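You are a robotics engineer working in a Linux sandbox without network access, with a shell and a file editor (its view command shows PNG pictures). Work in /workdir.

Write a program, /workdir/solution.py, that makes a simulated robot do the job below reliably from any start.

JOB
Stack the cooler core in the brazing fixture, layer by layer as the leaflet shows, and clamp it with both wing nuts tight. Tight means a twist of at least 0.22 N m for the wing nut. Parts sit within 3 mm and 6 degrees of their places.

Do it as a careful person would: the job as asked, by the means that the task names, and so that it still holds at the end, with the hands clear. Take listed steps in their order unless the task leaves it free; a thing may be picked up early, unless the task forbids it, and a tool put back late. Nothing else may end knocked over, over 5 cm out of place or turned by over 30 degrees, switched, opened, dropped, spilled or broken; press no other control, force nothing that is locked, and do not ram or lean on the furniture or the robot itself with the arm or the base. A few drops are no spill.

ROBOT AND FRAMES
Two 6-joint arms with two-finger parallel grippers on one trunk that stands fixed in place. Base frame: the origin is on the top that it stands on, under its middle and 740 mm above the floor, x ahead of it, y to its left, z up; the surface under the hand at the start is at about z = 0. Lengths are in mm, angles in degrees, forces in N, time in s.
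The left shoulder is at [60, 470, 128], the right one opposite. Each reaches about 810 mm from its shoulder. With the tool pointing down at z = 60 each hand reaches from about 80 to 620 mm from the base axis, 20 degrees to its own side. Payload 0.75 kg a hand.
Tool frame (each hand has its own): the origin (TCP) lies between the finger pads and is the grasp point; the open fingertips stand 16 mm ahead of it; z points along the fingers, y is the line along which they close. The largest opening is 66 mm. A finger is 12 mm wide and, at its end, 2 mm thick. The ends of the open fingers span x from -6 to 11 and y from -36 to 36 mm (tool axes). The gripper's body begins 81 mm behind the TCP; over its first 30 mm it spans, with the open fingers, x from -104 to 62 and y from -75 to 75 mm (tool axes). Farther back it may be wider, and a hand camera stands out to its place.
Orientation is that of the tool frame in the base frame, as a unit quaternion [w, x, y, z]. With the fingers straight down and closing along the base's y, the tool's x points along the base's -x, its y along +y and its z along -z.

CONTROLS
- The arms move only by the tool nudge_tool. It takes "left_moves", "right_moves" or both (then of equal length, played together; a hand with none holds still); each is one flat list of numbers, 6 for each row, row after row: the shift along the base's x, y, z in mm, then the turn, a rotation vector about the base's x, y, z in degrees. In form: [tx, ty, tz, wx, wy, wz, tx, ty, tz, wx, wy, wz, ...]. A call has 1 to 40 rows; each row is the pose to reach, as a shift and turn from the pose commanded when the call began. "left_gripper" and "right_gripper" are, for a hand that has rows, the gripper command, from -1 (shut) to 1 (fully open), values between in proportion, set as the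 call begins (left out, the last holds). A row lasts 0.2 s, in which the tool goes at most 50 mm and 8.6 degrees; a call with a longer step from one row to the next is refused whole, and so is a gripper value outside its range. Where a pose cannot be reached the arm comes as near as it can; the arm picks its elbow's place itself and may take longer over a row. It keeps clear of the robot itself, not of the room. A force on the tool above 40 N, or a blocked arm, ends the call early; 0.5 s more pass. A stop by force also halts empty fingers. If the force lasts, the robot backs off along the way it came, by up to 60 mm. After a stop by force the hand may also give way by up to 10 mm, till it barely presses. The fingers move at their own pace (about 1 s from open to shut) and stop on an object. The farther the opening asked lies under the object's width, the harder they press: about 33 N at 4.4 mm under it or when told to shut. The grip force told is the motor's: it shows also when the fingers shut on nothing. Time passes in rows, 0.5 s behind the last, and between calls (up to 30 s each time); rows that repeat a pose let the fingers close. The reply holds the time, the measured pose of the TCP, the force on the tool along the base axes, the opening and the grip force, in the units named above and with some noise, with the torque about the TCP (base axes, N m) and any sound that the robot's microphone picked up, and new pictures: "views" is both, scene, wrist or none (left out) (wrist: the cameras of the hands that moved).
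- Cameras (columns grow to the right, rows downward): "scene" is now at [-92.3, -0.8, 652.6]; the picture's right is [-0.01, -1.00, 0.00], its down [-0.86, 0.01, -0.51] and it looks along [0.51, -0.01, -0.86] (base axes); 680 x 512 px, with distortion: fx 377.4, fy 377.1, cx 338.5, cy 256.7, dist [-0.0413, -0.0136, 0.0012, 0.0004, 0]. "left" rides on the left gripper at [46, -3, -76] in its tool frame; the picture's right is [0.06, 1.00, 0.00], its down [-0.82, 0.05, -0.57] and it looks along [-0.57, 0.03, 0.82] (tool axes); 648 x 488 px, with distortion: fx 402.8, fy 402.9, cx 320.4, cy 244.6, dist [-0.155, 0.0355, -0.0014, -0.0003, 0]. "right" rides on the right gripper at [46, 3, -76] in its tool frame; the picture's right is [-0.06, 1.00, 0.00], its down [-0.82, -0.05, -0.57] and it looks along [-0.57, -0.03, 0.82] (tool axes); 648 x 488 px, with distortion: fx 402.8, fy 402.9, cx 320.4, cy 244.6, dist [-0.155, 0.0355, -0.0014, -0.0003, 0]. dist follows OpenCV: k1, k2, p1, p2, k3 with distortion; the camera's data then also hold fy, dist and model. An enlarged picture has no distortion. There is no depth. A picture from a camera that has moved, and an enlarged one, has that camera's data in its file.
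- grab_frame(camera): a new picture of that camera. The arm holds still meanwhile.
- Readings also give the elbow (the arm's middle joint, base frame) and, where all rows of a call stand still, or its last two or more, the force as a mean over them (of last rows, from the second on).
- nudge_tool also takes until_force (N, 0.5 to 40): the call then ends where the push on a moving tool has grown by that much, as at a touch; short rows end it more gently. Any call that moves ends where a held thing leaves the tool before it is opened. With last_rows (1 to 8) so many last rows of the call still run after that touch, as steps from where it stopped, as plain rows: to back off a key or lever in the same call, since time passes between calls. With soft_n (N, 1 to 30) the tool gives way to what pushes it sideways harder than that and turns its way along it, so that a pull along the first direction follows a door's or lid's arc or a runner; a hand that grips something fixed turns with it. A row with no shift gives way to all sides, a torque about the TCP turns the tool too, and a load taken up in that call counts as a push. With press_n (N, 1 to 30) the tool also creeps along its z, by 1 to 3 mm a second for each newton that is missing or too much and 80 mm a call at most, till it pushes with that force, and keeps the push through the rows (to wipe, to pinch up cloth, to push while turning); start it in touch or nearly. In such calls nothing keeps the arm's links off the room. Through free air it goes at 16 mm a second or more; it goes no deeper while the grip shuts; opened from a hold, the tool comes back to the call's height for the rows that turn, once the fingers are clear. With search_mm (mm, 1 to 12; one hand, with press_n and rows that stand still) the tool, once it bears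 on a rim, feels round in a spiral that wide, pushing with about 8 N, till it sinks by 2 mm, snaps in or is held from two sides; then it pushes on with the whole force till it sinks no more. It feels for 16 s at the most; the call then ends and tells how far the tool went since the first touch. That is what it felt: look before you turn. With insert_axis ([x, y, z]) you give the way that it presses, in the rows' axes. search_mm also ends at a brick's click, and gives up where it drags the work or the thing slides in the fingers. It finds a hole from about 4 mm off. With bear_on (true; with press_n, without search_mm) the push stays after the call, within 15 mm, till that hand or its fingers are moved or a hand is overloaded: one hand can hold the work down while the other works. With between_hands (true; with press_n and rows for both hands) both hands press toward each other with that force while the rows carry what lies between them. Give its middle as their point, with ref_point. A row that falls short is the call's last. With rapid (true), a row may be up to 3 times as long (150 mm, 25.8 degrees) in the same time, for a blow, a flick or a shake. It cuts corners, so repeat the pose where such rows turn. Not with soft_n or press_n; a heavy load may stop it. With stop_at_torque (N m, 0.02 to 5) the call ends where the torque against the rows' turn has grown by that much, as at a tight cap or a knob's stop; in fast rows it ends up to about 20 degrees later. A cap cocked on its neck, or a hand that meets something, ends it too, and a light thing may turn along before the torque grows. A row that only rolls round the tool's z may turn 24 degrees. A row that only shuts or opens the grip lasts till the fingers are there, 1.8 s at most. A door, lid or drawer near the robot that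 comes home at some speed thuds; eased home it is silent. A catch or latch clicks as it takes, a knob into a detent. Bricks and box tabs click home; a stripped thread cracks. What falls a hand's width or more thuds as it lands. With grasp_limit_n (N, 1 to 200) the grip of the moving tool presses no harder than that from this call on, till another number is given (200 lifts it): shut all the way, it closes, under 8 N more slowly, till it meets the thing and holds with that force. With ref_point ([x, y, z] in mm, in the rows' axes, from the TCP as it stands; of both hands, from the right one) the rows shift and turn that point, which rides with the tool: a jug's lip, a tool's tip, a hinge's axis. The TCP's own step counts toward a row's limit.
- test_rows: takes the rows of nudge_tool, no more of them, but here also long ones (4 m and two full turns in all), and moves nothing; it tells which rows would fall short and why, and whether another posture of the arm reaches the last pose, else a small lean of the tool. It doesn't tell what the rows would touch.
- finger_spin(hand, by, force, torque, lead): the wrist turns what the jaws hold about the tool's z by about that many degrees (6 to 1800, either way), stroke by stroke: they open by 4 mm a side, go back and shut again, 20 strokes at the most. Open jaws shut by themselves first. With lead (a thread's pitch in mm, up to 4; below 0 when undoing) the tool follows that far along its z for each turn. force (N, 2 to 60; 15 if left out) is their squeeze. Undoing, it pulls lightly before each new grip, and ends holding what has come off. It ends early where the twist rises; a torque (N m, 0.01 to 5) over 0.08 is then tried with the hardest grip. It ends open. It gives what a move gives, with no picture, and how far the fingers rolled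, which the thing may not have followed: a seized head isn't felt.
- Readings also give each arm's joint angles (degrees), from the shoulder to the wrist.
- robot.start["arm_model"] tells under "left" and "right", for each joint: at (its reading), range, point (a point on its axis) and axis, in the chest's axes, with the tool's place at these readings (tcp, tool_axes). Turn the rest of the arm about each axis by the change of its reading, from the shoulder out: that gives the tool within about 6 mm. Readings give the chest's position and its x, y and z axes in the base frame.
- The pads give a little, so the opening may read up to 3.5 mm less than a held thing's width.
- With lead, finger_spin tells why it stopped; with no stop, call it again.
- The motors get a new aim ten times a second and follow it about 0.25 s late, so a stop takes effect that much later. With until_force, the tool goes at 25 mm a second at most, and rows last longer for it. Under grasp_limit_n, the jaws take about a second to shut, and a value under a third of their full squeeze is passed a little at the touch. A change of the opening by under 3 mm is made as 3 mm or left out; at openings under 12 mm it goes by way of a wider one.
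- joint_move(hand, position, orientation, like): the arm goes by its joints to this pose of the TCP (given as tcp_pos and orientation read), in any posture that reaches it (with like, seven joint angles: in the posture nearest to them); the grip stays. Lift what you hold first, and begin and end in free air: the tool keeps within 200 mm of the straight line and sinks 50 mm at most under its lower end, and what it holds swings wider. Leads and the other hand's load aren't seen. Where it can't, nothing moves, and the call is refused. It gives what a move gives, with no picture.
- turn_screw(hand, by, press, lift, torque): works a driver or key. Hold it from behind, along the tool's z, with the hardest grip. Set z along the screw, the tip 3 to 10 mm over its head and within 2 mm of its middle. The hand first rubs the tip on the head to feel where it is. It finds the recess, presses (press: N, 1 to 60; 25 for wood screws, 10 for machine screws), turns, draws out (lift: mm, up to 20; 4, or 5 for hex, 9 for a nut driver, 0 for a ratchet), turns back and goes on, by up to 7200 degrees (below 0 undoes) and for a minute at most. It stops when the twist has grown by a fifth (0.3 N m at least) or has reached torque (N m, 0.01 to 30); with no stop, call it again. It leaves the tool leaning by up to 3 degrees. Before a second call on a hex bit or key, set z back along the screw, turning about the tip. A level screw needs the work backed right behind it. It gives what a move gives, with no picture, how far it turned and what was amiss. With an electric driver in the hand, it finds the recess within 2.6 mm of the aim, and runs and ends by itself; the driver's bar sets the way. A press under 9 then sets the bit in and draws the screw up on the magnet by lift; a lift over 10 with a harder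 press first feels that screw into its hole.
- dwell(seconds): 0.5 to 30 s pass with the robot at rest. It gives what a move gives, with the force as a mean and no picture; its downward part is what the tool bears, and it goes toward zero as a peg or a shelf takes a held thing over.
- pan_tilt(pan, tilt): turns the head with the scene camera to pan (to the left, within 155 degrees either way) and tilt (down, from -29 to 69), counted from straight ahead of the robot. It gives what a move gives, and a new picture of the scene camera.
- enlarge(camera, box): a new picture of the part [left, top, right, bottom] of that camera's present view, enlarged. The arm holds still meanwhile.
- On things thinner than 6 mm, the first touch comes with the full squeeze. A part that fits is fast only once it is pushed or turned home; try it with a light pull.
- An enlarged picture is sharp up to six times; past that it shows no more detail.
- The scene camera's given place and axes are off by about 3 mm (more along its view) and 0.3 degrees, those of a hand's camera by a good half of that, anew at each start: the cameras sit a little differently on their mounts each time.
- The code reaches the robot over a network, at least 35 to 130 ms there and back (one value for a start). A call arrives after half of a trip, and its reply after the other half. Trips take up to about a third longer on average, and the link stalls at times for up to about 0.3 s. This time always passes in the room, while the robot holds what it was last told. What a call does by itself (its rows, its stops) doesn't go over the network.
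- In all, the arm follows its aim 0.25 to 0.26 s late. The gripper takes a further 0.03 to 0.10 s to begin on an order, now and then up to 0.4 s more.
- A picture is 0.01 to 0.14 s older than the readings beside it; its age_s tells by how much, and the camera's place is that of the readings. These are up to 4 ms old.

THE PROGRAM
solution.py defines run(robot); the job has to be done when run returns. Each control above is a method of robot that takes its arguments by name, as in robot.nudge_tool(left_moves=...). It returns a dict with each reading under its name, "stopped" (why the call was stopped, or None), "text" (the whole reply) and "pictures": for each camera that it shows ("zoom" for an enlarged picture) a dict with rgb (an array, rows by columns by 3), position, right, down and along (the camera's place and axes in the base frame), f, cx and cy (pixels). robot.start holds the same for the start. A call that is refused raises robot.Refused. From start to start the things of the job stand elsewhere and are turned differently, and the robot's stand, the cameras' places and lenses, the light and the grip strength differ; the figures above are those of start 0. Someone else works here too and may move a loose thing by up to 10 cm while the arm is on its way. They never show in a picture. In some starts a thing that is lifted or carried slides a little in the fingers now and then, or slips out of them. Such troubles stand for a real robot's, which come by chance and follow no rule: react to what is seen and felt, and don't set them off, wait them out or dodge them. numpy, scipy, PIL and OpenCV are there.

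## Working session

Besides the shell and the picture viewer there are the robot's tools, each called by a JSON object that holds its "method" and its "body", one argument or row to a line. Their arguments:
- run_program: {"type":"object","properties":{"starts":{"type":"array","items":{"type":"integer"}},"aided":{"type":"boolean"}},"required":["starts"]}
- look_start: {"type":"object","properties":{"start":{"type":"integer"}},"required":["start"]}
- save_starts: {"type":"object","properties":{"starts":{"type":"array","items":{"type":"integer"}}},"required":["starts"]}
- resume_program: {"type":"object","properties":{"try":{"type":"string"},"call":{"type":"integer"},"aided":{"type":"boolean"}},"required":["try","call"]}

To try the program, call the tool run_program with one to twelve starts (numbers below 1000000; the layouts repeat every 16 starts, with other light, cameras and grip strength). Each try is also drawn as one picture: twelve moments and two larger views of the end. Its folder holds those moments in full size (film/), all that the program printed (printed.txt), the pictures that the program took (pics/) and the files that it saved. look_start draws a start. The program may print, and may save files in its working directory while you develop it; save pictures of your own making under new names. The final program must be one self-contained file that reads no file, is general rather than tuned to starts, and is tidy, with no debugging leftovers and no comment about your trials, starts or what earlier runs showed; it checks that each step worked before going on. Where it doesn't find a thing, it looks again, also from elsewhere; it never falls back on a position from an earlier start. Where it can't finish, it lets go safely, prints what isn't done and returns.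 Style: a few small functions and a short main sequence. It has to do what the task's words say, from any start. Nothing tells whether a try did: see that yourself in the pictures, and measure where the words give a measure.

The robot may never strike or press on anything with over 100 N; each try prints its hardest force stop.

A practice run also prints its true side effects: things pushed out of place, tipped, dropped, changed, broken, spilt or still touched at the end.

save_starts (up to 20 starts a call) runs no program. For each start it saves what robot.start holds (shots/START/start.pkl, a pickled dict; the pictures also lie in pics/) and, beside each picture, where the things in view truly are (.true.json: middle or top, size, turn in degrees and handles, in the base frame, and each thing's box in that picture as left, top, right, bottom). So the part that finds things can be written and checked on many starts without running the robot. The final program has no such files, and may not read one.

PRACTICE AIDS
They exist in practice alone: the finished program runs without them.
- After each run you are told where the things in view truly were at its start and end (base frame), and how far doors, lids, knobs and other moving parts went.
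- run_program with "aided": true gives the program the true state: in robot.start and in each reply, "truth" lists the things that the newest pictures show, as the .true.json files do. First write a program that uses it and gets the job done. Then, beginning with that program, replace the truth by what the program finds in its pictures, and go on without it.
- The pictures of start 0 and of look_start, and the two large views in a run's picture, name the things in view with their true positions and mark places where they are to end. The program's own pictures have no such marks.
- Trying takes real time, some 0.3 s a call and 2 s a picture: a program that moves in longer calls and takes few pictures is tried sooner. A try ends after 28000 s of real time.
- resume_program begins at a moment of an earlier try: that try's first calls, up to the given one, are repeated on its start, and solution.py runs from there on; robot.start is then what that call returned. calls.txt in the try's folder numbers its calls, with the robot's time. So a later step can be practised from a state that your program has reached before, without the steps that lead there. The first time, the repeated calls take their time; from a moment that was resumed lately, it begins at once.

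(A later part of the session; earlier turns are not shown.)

```bash
cd /workdir; cat src/50_arm.py src/10_geometry.py
```

```text
# ---------------------------------------------------------------- the arms

DOWN = frame(turn=(0, 180, 0))
JOINTS = [0, 1, 3, 4, 5, 6]
WAIST, SHOULDER, ELBOW, ROLL, PITCH, SPIN = range(6)
FULL_GAP = 66.0
SCATTER = np.array([0.06, 0.12, 0.08, 0.08, 0.08, 0.08])
LAGS = np.array([(-0.15, 0.1), (-0.05, 0.6), (0, 0.7), (-0.12, 0.12), (-0.15, 0.2), (-0.18, 0.12)])
STIFFNESS = np.array([150, 150, 150, 20, 20, 20])  # N m a radian
FIRST_DOUBT = spread(1.5, 1.5, 1.5, 2.5, 2.5, 2, [3] * 3, [1.5] * 3, [0.2] * 3)


def pointing_down(x, y, z, yaw=0, lean=0):
    return flat(x, y, z, yaw) @ DOWN @ frame(turn=(0, lean, 0))


class Chain:
    """An arm's links, as its model tells them."""

    def __init__(self, model, chest):
        self.zero, self.limits, self.axes = (np.array(model[key])[JOINTS] for key in ('at', 'range', 'axis'))
        self.limits[[ELBOW, PITCH], 0] = 19, 6  # neither may straighten
        self.axes /= np.linalg.norm(self.axes, axis=1, keepdims=True)
        self.pivots = np.array(model['point'])[JOINTS] + chest
        self.tool = from_axes(model['tool_axes'], np.add(model['tcp'], chest))
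        self.sense = np.sign(self.axes[SPIN] @ self.tool[:3, 2])

    def motion(self, joints):
        """The tool's pose, and its shift and turn along the base's axes for a degree of each joint."""
        pose, axes, pivots = np.eye(4), [], []
        for axis, pivot, angle in zip(self.axes, self.pivots, joints - self.zero):
            axes.append(pose[:3, :3] @ axis)
            pivots.append(apply(pose, pivot))
            link = frame(turn=axis * angle)
            link[:3, 3] = pivot - link[:3, :3] @ pivot
            pose = pose @ link
        pose = pose @ self.tool
        return pose, np.c_[np.radians(np.cross(axes, pose[:3, 3] - pivots)), axes].T

    def pose(self, joints):
        return self.motion(joints)[0]

    def solve(self, pose, joints=None):
        """The joints for a pose, next to the given ones or else with the elbow up; None if out of reach."""
        if joints is None:
            bearing = pose[:3, 3] - self.pivots[WAIST]
            joints = np.array([np.degrees(np.arctan2(bearing[1], bearing[0])) * self.axes[WAIST, 2], 10, 80, 0, 80, 0])
            start = self.pose(joints)
            joints[SPIN] = step_between(start, pose)[5] * self.sense
        for _ in range(25):
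            now, slopes = self.motion(joints)
            step = np.linalg.solve(slopes.T @ slopes + 1e-4 * np.eye(6), slopes.T @ row_between(now, pose))
            joints = joints + step * min(1, 25 / (np.abs(step).max() + 1e-9))
            if np.abs(step).max() < 1e-3:
                return joints
        return None


class Arm:
    """One arm with its gripper and camera. Its poses are the true ones, in the head camera's map.

    The errors of its readings are six joint offsets, a shift of its foot and six of the camera's mount.
    A joint rests anywhere between two lags behind its aim, and moves only once the aim has passed one.
    """

    def __init__(self, robot, hand):
        self.robot, self.hand, self.side = robot, hand, 1 if hand == 'left' else -1
        self.chain = Chain(robot.start['arm_model'][hand], robot.start['chest position'])
        self.errors, self.doubt, self.lags = np.zeros(15), FIRST_DOUBT, LAGS
        self.held, self.hold, self.grip, self.halted, self.asked, self.tried = None, None, None, False, {}, []
        self.read(robot.start)
        self.aim = self.joints
        self.mount = inverse(self.chain.tool) @ View(robot.start['pictures'][hand]).pose

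    def read(self, reply):
        self.reply, self.gap = reply, reply[f'{self.hand}_finger_gap']
        told = frame(reply[f'{self.hand}_tcp_pos'])
        told[:3, :3] = Rotation.from_quat(np.roll(reply[f'{self.hand}_orientation'], -1)).as_matrix()
        joints = np.array(reply[f'{self.hand}_joint angles'])[JOINTS]
        pose, slopes = self.chain.motion(joints)
        self.joints = joints + np.linalg.solve(slopes.T @ slopes + np.eye(6), slopes.T @ row_between(pose, told))

    def pose_at(self, joints, errors=None):
        errors = self.errors if errors is None else errors
        return frame(errors[6:9]) @ self.chain.pose(joints + errors[:6])

    @property
    def pose(self):
        return self.pose_at(self.joints)

    def joints_for(self, pose, near=None, spare=1):
        """The readings at which the tool truly has that pose; None if it can't, with some degrees to spare."""
        joints = self.chain.solve(frame(-self.errors[6:9]) @ pose, None if near is None else near + self.errors[:6])
        if joints is None:
            return None
        joints -= self.errors[:6]
        if near is None:
            joints[SPIN] = (joints[SPIN] + 180) % 360 - 180
        room = np.minimum(joints - self.chain.limits[:, 0], self.chain.limits[:, 1] - joints)
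        return joints if (room > spare).all() else None

    def need(self, pose, near=None):
        joints = self.joints_for(pose, near)
        if joints is None:
            raise Trouble(f'the {self.hand} arm does not reach {pose[:3, 3].round()}')
        return joints

    # ------------------------------------------------------------ moving

    def sag(self, joints):
        """How far each joint yields to a weight of 1 N on the tool."""
        return -np.degrees(np.degrees(self.chain.motion(joints)[1][2]) / 1000 / STIFFNESS)

    def strain(self, joints, weight):
        """The torque on the shoulder, in N m, from the arm itself and a weight on the tool."""
        own = np.sin(np.radians(joints[SHOULDER] + np.array([11.3, joints[ELBOW]]))) @ (6.8, 4.15)
        return own + weight * np.radians(self.sag(joints)[SHOULDER]) * STIFFNESS[SHOULDER]

    def lags_at(self, joints):
        """How far each joint rests behind its aim after a turn up and down; both grow with the load."""
        carried = self.sag(joints) * (self.held.weight if self.held else 0)
        own = np.outer(np.arange(6) == SHOULDER, (0.04, 0.235)) * self.strain(joints, 0)
        return self.lags + own + carried[:, None]

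    def moves(self, aims):
        """A list of joint aims as the robot's rows."""
        rows = np.array([row_between(self.chain.pose(self.aim), self.chain.pose(aim)) for aim in aims])
        for before, turn in zip(rows[:, 3:], rows[1:, 3:]):
            if np.linalg.norm(turn - before) > 180:
                turn -= 360 * turn / np.linalg.norm(turn)
        return {f'{self.hand}_moves': rows.ravel().tolist()}

    def meets_body(self, poses):
        """Asks whether the robot would stop the arm short of its own body on a way through some poses."""
        key = poses[-1].round(2).tobytes(), self.held is None
        if key not in self.asked:
            if self.held is None and self.gap < FULL_GAP - 3:
                self.set_gap(FULL_GAP)
            aims = [self.joints_for(pose) for pose in poses]
            self.asked[key] = any(aim is None for aim in aims) or 'body' in self.robot.test_rows(
                **self.moves([*np.linspace(self.aim, aims[0], 5)[1:], *aims[1:]]))['text']
        return self.asked[key]

    def send(self, aims, **options):
        """Plays a list of joint aims, one row each. Gives why the robot stopped, or None."""
        for begin in range(0, len(aims), 20):
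            part, lag = aims[begin:begin + 20], self.joints - self.aim
            self.read(self.robot.nudge_tool(**self.moves(part), **options))
            self.aim = part[-1]
            stopped = self.reply['stopped'] or ('it fell short' if 'out of reach' in self.reply['text'] else None)
            if stopped:
                self.aim, self.halted = self.joints - lag, True
            if self.held and ('left the tool' in (stopped or '') or self.gap < self.hold.width / 2):
                lost, self.held = self.held, None
                lost.astray, lost.pose = True, self.pose @ self.grip
                raise Trouble(f'the {lost.kind} slipped out of the {self.hand} hand')
            if stopped:
                return stopped
        return None

    def jump(self, joints):
        """Goes by the joints to an aim that is told outright, so that the aim is known again."""
        pose = self.chain.pose(joints)
        self.read(self.robot.joint_move(
            hand=self.hand, position=pose[:3, 3].tolist(), like=np.insert(joints, 2, 0).tolist(),
            orientation=np.roll(Rotation.from_matrix(pose[:3, :3]).as_quat(), 1).tolist()))
        self.aim, self.halted = joints, False

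    def follow(self, path, push=None, **options):
        """Leads the joints along a path of readings with their lags taken up, then slackens the aim against creep.

        Where the tool may touch something, push is how hard it bears down, in N. Elsewhere, what is
        left of the way tells how the lags have changed.
        """
        turns = np.diff(np.vstack([self.joints, path]), axis=0)
        moving = np.abs(turns).sum(0) > 0.04
        edge = np.arange(6), (turns[-2:].sum(0) < 0).astype(int)
        slack = self.lags_at(path[-1]).mean(1)
        lag, taut = self.joints - self.aim, np.where(moving, self.lags_at(path[-1])[edge], slack)
        taut -= self.sag(path[-1]) * (push or 0)
        shares = np.minimum(np.arange(1, len(path) + 1) / np.ceil(len(path) / 3), 1)
        aims = [joints - lag - (taut - lag) * share for joints, share in zip(path, shares)]
        if stopped := self.send(aims + [aims[-1]] * 3 + [path[-1] - slack], **options):
            raise Trouble(f'the {self.hand} arm was stopped: {stopped}')
        if push is None and not self.halted:
            left, rates = np.clip(self.joints - path[-1], -1, 1) * moving, np.full((6, 2), 0.25)
            rates[edge] = 0.6
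            self.lags = np.clip(self.lags + rates * left[:, None], LAGS - 0.5, LAGS + 0.5)

    def line(self, goal, pace):
        """The joints along a straight line to a pose, eased at both ends, with rows of up to pace mm."""
        start, row = self.pose, row_between(self.pose, goal)
        count = int(np.ceil(1.57 * max(np.linalg.norm(row[:3]) / pace, np.linalg.norm(row[3:]) / 7)))
        path = [self.joints]
        for share in eased(count):
            pose = frame(turn=row[3:] * share) @ start
            pose[:3, 3] = start[:3, 3] + row[:3] * share
            path.append(self.need(pose, path[-1]))
        return path[1:]

    def glide(self, goal, pace=25, **options):
        self.follow(self.line(goal, pace), **options)

    def swing(self, start, end):
        """The joints on the way between two postures, never lower than the line between the tool's heights."""
        ends = self.pose_at(start), self.pose_at(end)
        poses = [self.pose_at(start + (end - start) * share) for share in np.linspace(0, 1, 9)]
        rows = np.array([row_between(a, b) for a, b in zip(poses, poses[1:])])
        size = max(np.linalg.norm(rows[:, :3], axis=1).max() / 40, np.linalg.norm(rows[:, 3:], axis=1).max() / 7)
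        path = []
        for share in eased(int(np.ceil(1.57 * 8 * size))):
            joints = start + (end - start) * share
            pose = self.pose_at(joints)
            lack = ends[0][2, 3] * (1 - share) + ends[1][2, 3] * share - pose[2, 3]
            higher = self.joints_for(raised(pose, lack), joints) if lack > 0.1 else None
            path.append(joints if higher is None else higher)
        return path

    def travel(self, goal, **options):
        self.follow(self.swing(self.joints, self.need(goal)), **options)

    def trim(self, goal, within=0.6, rounds=4, **options):
        """Nudges those joints that bring the fingertips nearest to their goal in spite of their scatter."""
        weights = np.array([1, 1, 0.25, 0.5, 0.5, 1])
        for _ in range(rounds):
            error = row_between(self.pose @ frame(TIP), goal @ frame(TIP)) * weights
            if np.linalg.norm(error) < within:
                break
            slopes = self.chain.motion(self.joints + self.errors[:6])[1]
            slopes[:3] += np.radians(np.cross(slopes[3:].T, self.pose[:3, :3] @ TIP)).T
            slopes *= weights[:, None]
            steps = [np.linalg.lstsq(slopes * moving, error, rcond=None)[0] for moving in product((0, 1), repeat=6)]
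            step = min(steps[1:], key=lambda step: np.sum((slopes @ step - error) ** 2)
                       + np.sum((slopes * SCATTER * (np.abs(step) > 1e-6)) ** 2))
            self.follow([self.joints + step], **options)

    def reach(self, goal, pace=25, **options):
        self.glide(goal, pace, **options)
        self.trim(goal)

    @property
    def spin(self):
        """The last joint's angle, counted the way that a nut is screwed on."""
        return self.joints[SPIN] * self.chain.sense

    def spin_to(self, spin, pace, **options):
        """Waits for the jaws, then turns the last joint alone. Gives why the robot stopped, or None."""
        angle = spin - self.spin
        turns = np.r_[0, 0, np.linspace(0, angle, int(np.ceil(abs(angle) / pace)) + 1), angle]
        return self.send(list(self.aim + np.outer(turns * self.chain.sense, np.arange(6) == SPIN)), **options)

    def set_gap(self, gap, **options):
        self.send([self.aim] * 2, **self.jaws(gap), **options)

    def jaws(self, gap):
        return {f'{self.hand}_gripper': float(np.clip(2 * gap / FULL_GAP - 1, -1, 1))}

    def park(self):
        joints = self.need(pointing_down(230, 520 * self.side, 260))
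        if np.abs(joints - self.joints).max() > 8:
            self.follow(self.swing(self.joints, joints))
            self.jump(self.aim)

    def stretch(self, poses):
        """How far the wrist is from the shoulder at a pose."""
        return np.linalg.norm(poses[..., :3, 3] - 200 * poses[..., :3, 2] - self.chain.pivots[SHOULDER], axis=-1)

    # ------------------------------------------------------------ seeing

    def camera(self, errors=None):
        """The hand camera's pose in the tool's frame."""
        errors = self.errors if errors is None else errors
        return frame(errors[9:12], errors[12:]) @ self.mount

    def picture(self):
        """A picture from the hand with the fingers masked; the readings are renewed from its place."""
        view = View(self.robot.grab_frame(camera=self.hand)['pictures'][self.hand])
        self.joints = self.chain.solve(view.pose @ inverse(self.mount), self.joints)
        for body in on_jaws(FINGER, self.gap) + on_jaws(KNUCKLE, self.gap):
            view.cover(apply(inverse(self.camera()), body), 5)
        view.pose = self.pose @ self.camera()
        return view

    def hide_in(self, view):
        """Masks the gripper in a view of the head camera."""
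        for body in [*on_jaws(FINGER, self.gap), HAND_RAIL, HAND_BODY * (1, 0.35, 1)]:
            view.cover(apply(inverse(view.pose) @ self.pose, body), 6)
        return view

    def first_pictures(self):
        yield self.robot.start['pictures'][self.hand]
        yield self.robot.grab_frame(camera=self.hand)['pictures'][self.hand]

    def find_mount(self, picture):
        """Measures how the camera sits on the gripper from where the fingertips show."""
        fingers = Shape(*on_jaws(FINGER, self.gap))

        def scene(x):
            return [(fingers, inverse(self.camera(np.r_[np.zeros(9), x])), 1)]
        self.errors, self.doubt = np.zeros(15), FIRST_DOUBT.copy()
        view, sight = View(picture), np.r_[self.mount[:3, 2], 0, 0, 0]
        view.open[250:] = 0
        prior = self.doubt[9:, 9:] + np.outer(3 * sight, 3 * sight)
        guess = search(view, scene, prior, (8, 5, 3))
        fit = max((Fit([(view, scene)], prior, guess + shift * sight) for shift in range(-6, 7, 2)), key=Fit.quality)
        if fit.quality() > 0.55:
            self.errors[9:], self.doubt[9:, 9:] = fit.x, fit.covariance + spread([0.15] * 3, [0.02] * 3)
        return fit.quality() > 0.55

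    def take_bearings(self, things):
        """Compares a picture with the map and corrects the errors by it. Tells whether they matched."""
        view = self.picture()
        back = inverse(view.pose)
        slopes = np.array([step_between(view.pose, self.pose_at(self.joints, errors) @ self.camera(errors)) / 0.01
                           for errors in self.errors + np.eye(15) / 100]).T
        prior = slopes @ self.doubt @ slopes.T + spread([0.4] * 3, [0.08] * 3)
        marks = [(t.shape, back @ t.pose, 0 if 'fin' in t.kind else 1) for t in things]

        def scene(x):
            undo = inverse(frame(x[:3], x[3:]))
            return [(shape, undo @ pose, weight) for shape, pose, weight in marks]
        fit = Fit([(view, scene)], prior, search(view, scene, prior))
        if fit.quality() > 0.6:
            gain = self.doubt @ slopes.T @ np.linalg.inv(prior)
            self.errors = self.errors + gain @ fit.x
            self.doubt = self.doubt - gain @ (prior - fit.covariance) @ gain.T
        return fit.quality() > 0.6


def eased(count):
    """Shares of a way, from just past 0 to 1, that begin and end slowly."""
    return (1 - np.cos(np.linspace(0, np.pi, max(count, 1) + 1)[1:])) / 2

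"""Stacks the cooler core in the brazing fixture and clamps it with the two wing nuts.

Things are found by fitting their edges in the pictures. The head camera maps the table; the hand
cameras tie each arm's joint readings to that map. Lengths are in mm, angles in degrees.
"""
from collections import namedtuple
from copy import copy
from itertools import product, takewhile

import cv2
import numpy as np
from scipy.optimize import minimize
from scipy.spatial import ConvexHull
from scipy.spatial.transform import Rotation


class Trouble(Exception):
    """A step did not work out."""


# ---------------------------------------------------------------- poses

def frame(shift=(0, 0, 0), turn=(0, 0, 0)):
    """A 4 x 4 pose from a shift and a rotation vector."""
    pose = np.eye(4)
    pose[:3, :3] = cv2.Rodrigues(np.radians(np.asarray(turn, float)))[0]
    pose[:3, 3] = shift
    return pose


def flat(x=0, y=0, z=0, yaw=0):
    return frame((x, y, z), (0, 0, yaw))


def moved(pose, step):
    """The pose after a shift and turn along its own axes."""
    return pose @ frame(step[:3], step[3:6])


def inverse(pose):
    back = np.eye(4)
    back[:3, :3] = pose[:3, :3].T
    back[:3, 3] = -pose[:3, :3].T @ pose[:3, 3]
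    return back


def apply(pose, points):
    return np.asarray(points) @ pose[:3, :3].T + pose[:3, 3]


def turn_of(matrix):
    return Rotation.from_matrix(matrix[:3, :3]).as_rotvec(degrees=True)


def yaw_of(pose):
    return np.degrees(np.arctan2(pose[1, 0], pose[0, 0]))


def step_between(start, end):
    """The shift and turn, along the start's own axes, that leads to the end."""
    change = inverse(start) @ end
    return np.r_[change[:3, 3], turn_of(change)]


def row_between(start, end):
    """The shift and turn, along the base's axes, that leads from start to end."""
    return np.r_[end[:3, 3] - start[:3, 3], turn_of(end[:3, :3] @ start[:3, :3].T)]


def from_axes(axes, position):
    pose = frame(position)
    pose[:3, :3] = Rotation.from_matrix(np.transpose(axes)).as_matrix()
    return pose


def spread(*sigmas):
    return np.diag(np.square(np.hstack(sigmas).astype(float)))


def raised(pose, height):
    return frame((0, 0, height)) @ pose


def lies_flat(pose):
    return pose[..., 2, 2] > np.cos(np.radians(1.5))


def first(entry):
    return entry[0]
```

```bash
cd /workdir; cat src/20_shapes.py src/45_hunt.py; cat dev/dbg.py dev/x0.py dev/x9.py
```

```text
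# ---------------------------------------------------------------- the things of the job

class Shape:
    """Convex bodies, and the rims of holes in them, in a thing's own frame."""

    def __init__(self, *bodies, rims=()):
        self.bodies, self.planes, edges = bodies, [], []
        for points in bodies:
            hull = ConvexHull(points)
            faces = hull.equations
            self.planes.append(np.unique(faces.round(5), axis=0))
            for i, k in np.ndindex(hull.neighbors.shape):
                j = hull.neighbors[i, k]
                if i < j and faces[i, :3] @ faces[j, :3] < 0.9999:
                    edges.append((*points[np.delete(hull.simplices[i], k)], faces[i], faces[j]))
        for rim in rims:
            top = np.array([0, 0, 1, -rim[0, 2]])
            edges += [(a, b, top, -top) for a, b in zip(rim, np.roll(rim, 1, axis=0))]
        self.starts, self.ends, self.left, self.right = map(np.array, zip(*edges))
        self.sharp = (self.left[:, :3] * self.right[:, :3]).sum(1) < 0.7
        self.lengths = np.linalg.norm(self.ends - self.starts, axis=1)
        self.points = np.vstack(bodies)
        self.middles = np.array([(body.min(0) + body.max(0)) / 2 for body in bodies])
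        self.radii = np.array([np.linalg.norm(np.ptp(body, axis=0)) / 2 for body in bodies])

    def shown(self, eyes):
        """Which edges show to an eye (x, y, z, 1), or to each of several."""
        return self.bordering(eyes) | ((eyes @ self.left.T > 0) & self.sharp)

    def bordering(self, eyes):
        return (eyes @ self.left.T > 0) ^ (eyes @ self.right.T > 0)

    def along_edges(self, edges, step):
        """Evenly spaced points on some of the edges, with their directions and their edges."""
        total = np.cumsum(self.lengths[edges])
        at = np.arange(step / 2, self.lengths[edges].sum(), step)
        number = np.searchsorted(total, at)
        edge = edges[number]
        along = (self.ends - self.starts)[edge] / self.lengths[edge, None]
        return self.ends[edge] + along * (at - total[number])[:, None], along, edge

    def outline(self, eye, step):
        return self.along_edges(np.flatnonzero(self.shown(np.r_[eye, 1])), step)[:2]

    def hides(self, eye, points):
        """Which of the points lie behind the shape, seen from the eye."""
        rays = points - eye
        lengths = np.linalg.norm(rays, axis=1)
        offsets = self.middles - eye
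        near = (offsets ** 2).sum(1) - (rays / lengths[:, None] @ offsets.T) ** 2 < self.radii ** 2
        hidden = np.zeros(len(points), bool)
        for planes, mine in zip(self.planes, near.T):
            if mine.any():
                slope = rays[mine] @ planes[:, :3].T + 1e-9
                cut = -(planes @ np.r_[eye, 1] + 0.2) / slope
                enter = np.where(slope < 0, cut, 0).max(1)
                leave = np.where(slope > 0, cut, 9).min(1)
                hidden[mine] |= (enter < leave) & (enter < 1 - 0.5 / lengths[mine])
        return hidden


def block(length, width, height):
    return np.array(list(product((-length / 2, length / 2), (-width / 2, width / 2), (0, height))))


def circle(x, y, z, radius):
    angles = np.linspace(0, 2 * np.pi, 16, endpoint=False)
    return np.c_[x + radius * np.cos(angles), y + radius * np.sin(angles), np.full(16, z)]


def post(x, y, *rings):
    """A round body through rings of (height, radius)."""
    return np.vstack([circle(x, y, z, radius) for z, radius in rings])


STUD_X, STUD_TOP, PIN_TOP, BASE_TOP, RACK_TOP = 84.75, 93.4, 62.7, 12.0, 12.0
SIZES = {
    'fixture': (220, 100, BASE_TOP), 'thick plate': (160, 54, 5), 'thin sheet': (160, 54, 1.5),
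    'wide fin': (139, 54, 10), 'narrow fin': (160, 33, 10), 'short bar': (10, 54, 10),
    'long bar': (160, 10, 10), 'graphite block': (160, 54, 10), 'pressure bar': (200, 28, 10),
    'wing nut': (17, 40, 20),
}
GRIPS = {  # the fingertips' height above the underside, and the squeeze and the weight in N
    'thick plate': (-4.5, 200, 1.15), 'thin sheet': (-7, 12, 0.35), 'wide fin': (1.5, 12, 0.3),
    'narrow fin': (3, 12, 0.2), 'short bar': (1.5, 25, 0.15), 'long bar': (4.5, 200, 0.4),
    'graphite block': (1.5, 25, 1.5), 'pressure bar': (1.5, 200, 4.3), 'wing nut': (4, 12, 0.2),
}
ON_RACK = ('thick plate', 'thin sheet')
CRESTS = {'wide fin': (0, 30), 'narrow fin': (1, 8)}  # the axis across them, and their number
WING = [(6.2, 2.9), (12.5, 2.9), (20, 13.1), (18.6, 19.2), (12.4, 19.2), (6.2, 10.6)]
SHAPES = {kind: Shape(block(*size)) for kind, size in SIZES.items()} | {
    'fixture': Shape(
        block(*SIZES['fixture']),
        *[post(x, y, (BASE_TOP, 4), (PIN_TOP - 5, 4), (PIN_TOP, 2.1))
          for x, y in product((-52, 52), (-31.75, 31.75))],
        *[post(x, 0, (BASE_TOP, 4), (STUD_TOP - 1.5, 4), (STUD_TOP, 2.9)) for x in (-STUD_X, STUD_X)]),
    'wide fin': Shape(block(133.6, 54, 10)),
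    'narrow fin': Shape(block(160, 28.4, 10)),
    'short bar': Shape(block(9.6, 53.6, 9.6) + (0, 0, 0.2)),
    'long bar': Shape(block(159.5, 9.5, 9.5) + (0, 0, 0.25)),
    'pressure bar': Shape(block(*SIZES['pressure bar']), rims=[circle(x, 0, 10, 4.8) for x in (-STUD_X, STUD_X)]),
    'wing nut': Shape(
        post(0, 0, (0, 9.3), (10.6, 7.6)),
        *[np.array([(x, side * y, z) for y, z in WING for x in (-1.9, 1.9)]) for side in (-1, 1)],
        rims=[circle(0, 0, 10.6, 4.45)]),
}
TIP = np.array([4.1, 0, 15.6])
FINGER = np.array([(-1.05, 0, 15.6), (-21.2, 5.65, -41), (-1.05, 0.1, 15.6), (-21.2, 29.5, -41),
                   (9.25, 0, 15.6), (19.5, 5.65, -41), (9.25, 0.1, 15.6), (19.6, 29.5, -41)])
KNUCKLE = np.array(list(product((-24, 29), (5.6, 45), (-42, -62))))
HAND_CAMERA = np.array(list(product((34, 62), (-15, 15), (-68, -81))))
HAND_RAIL = np.array(list(product((-29, 29), (-70, 70), (-66, -130))))
HAND_BODY = np.array(list(product((-104, 62), (-75, 75), (-81, -160))))


def on_jaws(points, gap):
    """A finger's points, which count from its inner face, for both jaws in the tool's frame."""
    return [(points + (0, gap / 2, 0)) * (1, side, 1) for side in (-1, 1)]


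class Thing:
    """A thing of the job. Its frame lies in the middle of its underside, and the jaws close along its y."""

    def __init__(self, kind, pose):
        self.kind, self.pose = kind, pose
        self.sure, self.astray, self.stacked, self.home = kind not in ON_RACK, False, False, pose

    @property
    def shape(self):
        return SHAPES[self.kind]

    @property
    def size(self):
        return SIZES[self.kind]

    @property
    def weight(self):
        return GRIPS[self.kind][2]



# ---------------------------------------------------------------- finding a thing that lies anyhow

ASTRAY = spread(3, 3, 3, 2, 2, 3)


def changes(view, before):
    """Clues to a thing: a view with maps of its new edges, by direction, and a last one of where it has changed."""
    change = np.log(view.image + 25) - np.log(before.image + 25)
    change = cv2.blur(np.abs(change - np.median(change, axis=(0, 1))).mean(2), (3, 3))
    edges = [np.maximum(new - grown(old, 1), 0) for new, old in zip(view.edge_maps(), before.edge_maps())]
    return view, edges + [np.where(before.open, np.clip(change / 0.08 - 0.4, 0, 1), np.float32(0.3))]


def features(view, thing):
    """Clues to a thing: a view with maps of its edges, by direction, and a last one of where stripes show a fin."""
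    edges = view.edge_maps()
    stripes = cv2.morphologyEx(np.max(edges, axis=0), cv2.MORPH_CLOSE, np.ones((7, 7)))
    return view, edges + [cv2.morphologyEx(stripes, cv2.MORPH_OPEN, np.ones((11, 11))) * (thing.kind in CRESTS)]


def looked_up(view, maps, which, pixels):
    at = np.clip(pixels + 0.5, 0, view.size - 1).astype(int)
    return maps[which, at[..., 1], at[..., 0]] * (view.margin(pixels) > 0)


def placed(poses, points):
    return np.swapaxes(poses[:, :3, :3] @ points.T + poses[:, :3, 3:], 1, 2)


def agreement(thing, poses, view, maps):
    """For many poses of a thing at once: how well a view's clues show its edges, and its area with a border."""
    shape, poses = thing.shape, inverse(view.pose) @ poses
    points, along, edge = shape.along_edges(np.arange(len(shape.starts)), shape.lengths.sum() / 90)
    starts, scale = view.pixels(placed(poses, points)), view.focal[0] / poses[:, 2, 3:]
    runs = view.pixels(placed(poses, points + along)) - starts
    eyes = np.c_[-np.einsum('nji,nj->ni', poses[:, :3, :3], poses[:, :3, 3]), np.ones(len(poses))]
    lengths = np.linalg.norm(runs, axis=2) + 1e-9
    shown, border = (lengths / scale * mask[:, edge] for mask in (shape.shown(eyes), shape.bordering(eyes)))
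    across = np.round(np.arctan2(runs[..., 0], -runs[..., 1]) / np.pi * 8).astype(int) % 8
    edges = looked_up(view, maps, across, starts) - 0.1 * (view.margin(starts) > 0)
    out = runs[..., ::-1] * (1, -1) * (3 * scale / lengths)[..., None]
    out *= np.sign((out * (starts - starts.mean(1, keepdims=True))).sum(2, keepdims=True))
    area = looked_up(view, maps, 8, starts - out) - 0.7 * looked_up(view, maps, 8, starts + out)
    return (edges * shown).sum(1) / (0.5 * shown.sum(1) + 28) + 0.6 * (area * border).sum(1) / (border.sum(1) + 5)


def plausibility(thing, poses, ground):
    """For many poses of a thing at once: a fine for sinking into the ground, and a prize for lying flat on it."""
    inner = np.maximum(np.subtract(thing.size, 8), 0)
    underside = placed(poses, lattice(block(*inner[:2], 0), (20, 20, 99))[::2])
    gaps = underside[..., 2] - ground[cells(underside)]
    sunk = np.clip(-gaps, 0, 10).mean(1) + np.maximum(-placed(poses, thing.shape.points)[..., 2].min(1), 0)
    hovering = np.minimum(np.abs(np.percentile(gaps, 15, axis=1)), np.abs(poses[:, 2, 3] - RACK_TOP) + 1)
    return lies_flat(poses) * (0.3 - 0.04 * np.minimum(hovering, 8)) - 0.05 * sunk


def motions(shifts, turns):
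    poses = np.tile(np.eye(4), (len(shifts), 1, 1))
    poses[:, :3, :3], poses[:, :3, 3] = turns.as_matrix(), shifts
    return poses


def first_guesses(thing, evidence, ground, around, reach, random, count=24000):
    """Poses of a thing's middle near a point, mostly where the pictures have changed; every other one lies flat."""
    places = random.normal(around[:2], reach, (8 * count, 2))
    places = np.c_[places, ground[cells(places)] + thing.size[2] / 2 + 60 * random.random(len(places)) ** 4]
    odds = 0.02 + sum(looked_up(view, maps, 8, view.pixels(apply(inverse(view.pose), places))) for view, maps in evidence)
    turns = np.c_[random.uniform(0, 360, count), random.laplace(0, 20, (count, 2)) * (np.arange(count) % 2)[:, None]]
    return motions(random.choice(places, count, p=odds / odds.sum()), Rotation.from_euler('ZYX', turns, degrees=True))


def hunt(thing, evidence, ground, around, reach):
    """The pose near a point that agrees best with the clues of several views; many guesses improve side by side."""
    random, middle, poses = np.random.default_rng(), frame((0, 0, -thing.size[2] / 2)), None
    radii = np.sqrt(np.sum(np.square(thing.size)) - np.square(thing.size)) / 2

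    def merits(poses):
        return (sum(agreement(thing, poses @ middle, *clues) for clues in soft) + plausibility(thing, poses @ middle, ground)
                - 0.03 * ((poses[:, :2, 3] - around[:2]) ** 2).sum(1) / reach ** 2)
    for tolerance, count in ((8, 200), (5, 75), (3, 30), (1.5, 10), (0.8, 3)):
        soft = [(view, softened(maps, tolerance * view.focal[0] / np.linalg.norm(view.pose[:3, 3] - around)))
                for view, maps in evidence]
        poses = first_guesses(thing, soft, ground, around, reach, random) if poses is None else poses
        poses = poses[np.argsort(-np.hstack([merits(part) for part in np.array_split(poses, 6)]))]
        poses = np.vstack([poses[lies_flat(poses)][:count], poses[~lies_flat(poses)][:count]])
        for _ in range(5):
            brood = np.repeat(poses, 1200 // count, 0)
            steps = random.normal(size=(len(brood), 6)) * tolerance * 0.6 * random.lognormal(0, 0.7, (len(brood), 1))
            steps[::1200 // count], steps[lies_flat(brood), 3:5] = 0, 0
            brood = brood @ motions(steps[:, :3], Rotation.from_rotvec(steps[:, 3:] / radii))
            poses = brood[merits(brood).reshape(len(poses), -1).argmax(1) + np.arange(0, len(brood), 1200 // count)]
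    best = poses[merits(poses).argmax()]
    alike = [frame(turn=turn) for turn in Rotation.create_group('O').as_rotvec(degrees=True)]
    alike = [best @ turn for turn in alike if np.allclose(np.abs(turn[:3, :3]) @ thing.size, thing.size)]
    return (best if thing.kind == 'wing nut' else max(alike, key=lambda pose: pose[2, 2])) @ middle
import pickle as _pk, time as _tm, traceback as _tb, sys as _sys
np.set_printoptions(precision=1,suppress=True,linewidth=200)
_Q=[0]; _Q2=[0]; _LOG=[]; _N=[0]; _B=[None]; _OUT=[]
def _p(*a):
    _OUT.append(' '.join(map(str,a)))
    with open('trace.txt','a') as f: f.write(_OUT[-1]+'\n')
def _strip(r):
    r=dict(r)
    if 'pictures' in r: r['pictures']={c:{k:(cv2.imencode('.jpg',v,[1,97,cv2.IMWRITE_JPEG_SAMPLING_FACTOR,cv2.IMWRITE_JPEG_SAMPLING_FACTOR_444])[1] if k=='rgb' else v) for k,v in p.items()} for c,p in r['pictures'].items()}
    return r
class _Rec:
    def __init__(s,robot): s.r=robot; s.start=robot.start; s.Refused=robot.Refused; _LOG.append(('start',{},_strip(robot.start),{}))
    def __getattr__(s,n):
        def f(**k):
            try: r=getattr(s.r,n)(**k)
            except s.Refused as e: _LOG.append((n,k,{'refused':str(e)},{})); _p('REFUSED',n,e); raise
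            _LOG.append((n,k,_strip(r),{}))
            extra=[l for l in r.get('text','').split('\n') if l and 'joints allow' not in l and not l.startswith(('stops so far','time','left_','right_','chest','head pan','pictures','Pictures')) and n not in('enlarge','grab_frame','pan_tilt','test_rows')]
            if r.get('stopped') or extra: _p('  @%d'%(len(_LOG)-1),n,'stopped:',r.get('stopped'),'|'.join(extra)[:300])
            return r
        return f
def _draw(view,scene,x,spacing=6):
    im=view.image.copy(); im=np.clip(255*(im/255)**.7,0,255); im[view.open==0]*=(1,.8,.8); im=im.astype(np.uint8)
    p,n,_,o=expected_edges(view,scene,x,spacing)
    if len(p):
        e,c=view.nearest_edges(p,n,2)
        for u,ee,cc in zip(p,e,c): cv2.circle(im,tuple(np.round(u*16).astype(int)),11,(0,255,0) if abs(ee)<1.2 and cc>.4 else (255,0,0),-1,cv2.LINE_AA,4)
    return im
_fit0=Fit.__init__
def _fit(self,shots,prior,*a,**k):
    _fit0(self,shots,prior,*a,**k)
    f=_sys._getframe(1); who=f.f_code.co_name
    if who=='<listcomp>': f=f.f_back; who=f.f_code.co_name
    if who=='fitted':
        if 'rest' in f.f_locals and self.support([0])<=_Q2[0]+.05: return
        _Q2[0]=max(self.support([0]),_Q2[0]*(a[0] is None))
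    if who=='fitted' and a and a[0] is None and self.quality()<=_Q[0]+.02: return
    _Q[0]=self.quality()
    if who=='fitted' and f.f_back.f_back.f_code.co_name=='overview' and self.quality()>.6: return
    if who in('sharpen','level') or (who=='fitted' and f.f_back.f_locals.get('guesses') and self.quality()<.6): return
    if who=='fitted': f=f.f_back; who=f.f_back.f_code.co_name+('/head' if shots[0][0].size[0]>660 else '/hand')+' '+f.f_locals['thing'].kind
    _N[0]+=1
    _p('  fit %d @%d %s q %.2f/%d s %.2f x'%(_N[0],len(_LOG)-1,who,self.quality(),len(self.owner),self.support([0,1])),self.x)
    cv2.imwrite('fit%03d.jpg'%_N[0],np.hstack([cv2.resize(_draw(v,s,self.x),(648,488)) for v,s in shots])[:,:,::-1],[1,85])
Fit.__init__=_fit
def _traced(owner,name,before=None,after=None):
    fn=globals()[name] if owner is None else getattr(owner,name)
    def g(*a,**k):
        if before: before(*a,**k)
        r=fn(*a,**k)
        if after: after(r,*a,**k)
        return r
    if owner is None: globals()[name]=g
    else: setattr(owner,name,g)
def _at(): return '@%d t%.0f'%(len(_LOG)-1,[l[2]['time'] for l in _LOG if 'time' in l[2]][-1])
def _pack(v): return dict(v.__dict__,image=cv2.imencode('.png',np.clip(v.image+.5,0,255).astype(np.uint8))[1])
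def _unpack(d):
    v=View.__new__(View); v.__dict__.update(d); v.image=cv2.imdecode(d['image'],1).astype(np.float32); return v
def _save(b,tag):
    D=dict(things=[dict(t.__dict__) for t in b.things],arms=[{k:(b.things.index(v) if k=='held' and v is not None else v.__dict__ if k=='hold' and v is not None else v) for k,v in a.__dict__.items() if k not in('robot','chain','reply')} for a in b.arms],
      rest={k:v for k,v in b.__dict__.items() if k not in('things','arms','head','fixture','unknown','room','robot','before')},before=[_pack(v) for v in getattr(b,'before',None) or []],unknown=b.unknown.astype(np.uint8),room=np.minimum(b.room,255).astype(np.uint8),corr=b.head.correction,whole={k:v for k,v in b.head.whole.__dict__.items() if k not in('image','open')},start=_LOG[0][2])
    import zlib; open('state_%s_%d.z'%(tag,len(_LOG)-1),'wb').write(zlib.compress(_pk.dumps(D),1))
def _restore(robot,D):
    from types import SimpleNamespace as NS
    b=Bench.__new__(Bench); b.__dict__.update(D['rest']); b.robot=robot; b.things=[]
    for d in D['things']: t=Thing(d['kind'],d['pose']); t.__dict__.update(d); b.things.append(t)
    b.fixture=[t for t in b.things if t.kind=='fixture'][0]; b.unknown=D['unknown'].astype(np.float32); b.room=D['room'].astype(np.float32); b.arms=[]; b.before=[_unpack(d) for d in D['before']]
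    for d in D['arms']:
        a=Arm.__new__(Arm); a.tried=[]; a.__dict__.update(d); a.robot=robot; a.chain=Chain(D['start']['arm_model'][a.hand],D['start']['chest position']); a.held=None if a.held is None else b.things[a.held]; a.hold=a.hold and NS(**a.hold); b.arms.append(a)
    b.head=Head.__new__(Head); b.head.robot=robot; b.head.correction=D['corr']; b.head.whole=View.__new__(View); b.head.whole.__dict__.update(D['whole']); _B[0]=b
    return b
def _tip(arm,goal): return row_between(goal@frame(TIP),arm.pose@frame(TIP))
_traced(Bench,'survey',lambda b,*a:_B.__setitem__(0,b),lambda r,b,*a:_p('survey',_at(),'missing',missing(b.things)))
_traced(None,'stack_part',lambda b,p,*a,**k:(_p('==',p.kind,_at()),_save(b,p.kind.replace(' ',''))))
_traced(None,'take',lambda b,p:_p(' take',p.arm.hand,p.thing.kind,p.start[:3,3],'yaw %.0f hold'%yaw_of(p.start),(p.hold.pose@frame(TIP))[:3,3],'lean %.0f'%np.degrees(np.arccos(-p.hold.pose[2,2])),'cost %.1f'%p.cost,'SLIDE'*bool(p.sliding),'to',p.end[:3,3],_at()),lambda r,b,p:_p(' took gap',p.arm.gap,'force',p.arm.reply[p.arm.hand+'_grasp_force'],_at()))
def _ypr(P): return Rotation.from_matrix(P[:3,:3]).as_euler('ZYX',degrees=True)
_traced(None,'hunt',None,lambda r,t,*a:_p('  hunt',t.kind,apply(r,(0,0,t.size[2]/2)),'ypr',_ypr(r),_at()))
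_traced(None,'track_down',lambda b,t:_save(b,'hunt'),lambda r,b,t:_p('  tracked',t.kind,apply(t.pose,(0,0,t.size[2]/2)),'ypr',_ypr(t.pose),_at()))
_lf=locate_fin
def locate_fin(view,fin,doubt):
    was=fin.pose; r=_lf(view,fin,doubt); _N[0]+=1
    _p('  fin %d @%d %s/%s %s %s'%(_N[0],len(_LOG)-1,_sys._getframe(2).f_code.co_name,'head' if view.size[0]>660 else 'hand',fin.kind,r),step_between(was,fin.pose))
    cv2.imwrite('fit%03d.jpg'%_N[0],cv2.resize(_draw(view,lambda x:[(fin.shape,inverse(view.pose)@fin.pose,1)],np.zeros(1)),(648,488))[:,:,::-1],[1,85])
    return r
_traced(None,'look_at',None,lambda r,b,arm,t,h:_p('  top %.1f'%(r.pose[2,3]+r.size[2])))
_traced(None,'lower',None,lambda r,arm,goal,*a,**k:_p('  lower z%.0f'%(goal@frame(TIP))[2,3],_tip(arm,goal),'@%d'%(len(_LOG)-1)))
_traced(Arm,'trim',None,lambda r,arm,goal,*a,**k:_p('  trim z%.0f'%(goal@frame(TIP))[2,3],_tip(arm,goal),'@%d'%(len(_LOG)-1)))
_print=print
def print(*a): _print(*a); _p('TROUBLE' if str(a[0]).startswith('Trouble') else 'SAID',_at(),*a)
_traced(None,'recover',lambda b:_save(b,'trouble'))
_traced(None,'start_nut',lambda b,*a,**k:(_p('== nut',_at()),_save(b,'nut')))
_traced(None,'tighten_nut',lambda b,*a,**k:(_p('== tighten',_at()),_save(b,'tighten')))
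_traced(None,'locate_nut',None,lambda r,v,nut,*a:_p('  nut',r,'z %.1f'%nut.pose[2,3]))
_traced(Bench,'overview',lambda b:_Q.append(b.fixture.pose),lambda r,b:_Q[-1] is b.fixture.pose or _p('  FIXTURE MOVED',step_between(_Q[-1],b.fixture.pose)))
def _st(r,arm,spin,pace,**k):
    if pace<20: _p('  spin %.0f/%.0f Tz %.2f gap %.1f'%(arm.spin,spin,arm.reply[arm.hand+'_torque'][2],arm.gap),arm.pose[:3,3],'@%d'%(len(_LOG)-1))
_traced(Arm,'spin_to',None,_st)
def _wrap(fn):
    def run(robot):
        t=_tm.time()
        try: fn(_Rec(robot))
        except Exception: _p(_tb.format_exc()); _print(_tb.format_exc()[-600:])
        finally:
            _pk.dump(_LOG,open('log.pkl','wb')); _print('calls',len(_LOG),'real %.0f s'%(_tm.time()-t))
            if _B[0] is not None: _save(_B[0],'end')
    return run
def _load(f):
    import zlib,glob
    return _pk.loads(zlib.decompress(open(glob.glob('/workdir/runs/'+f)[0],'rb').read()))
run=_wrap(run)
TRIES=4
run=_wrap(run)
```

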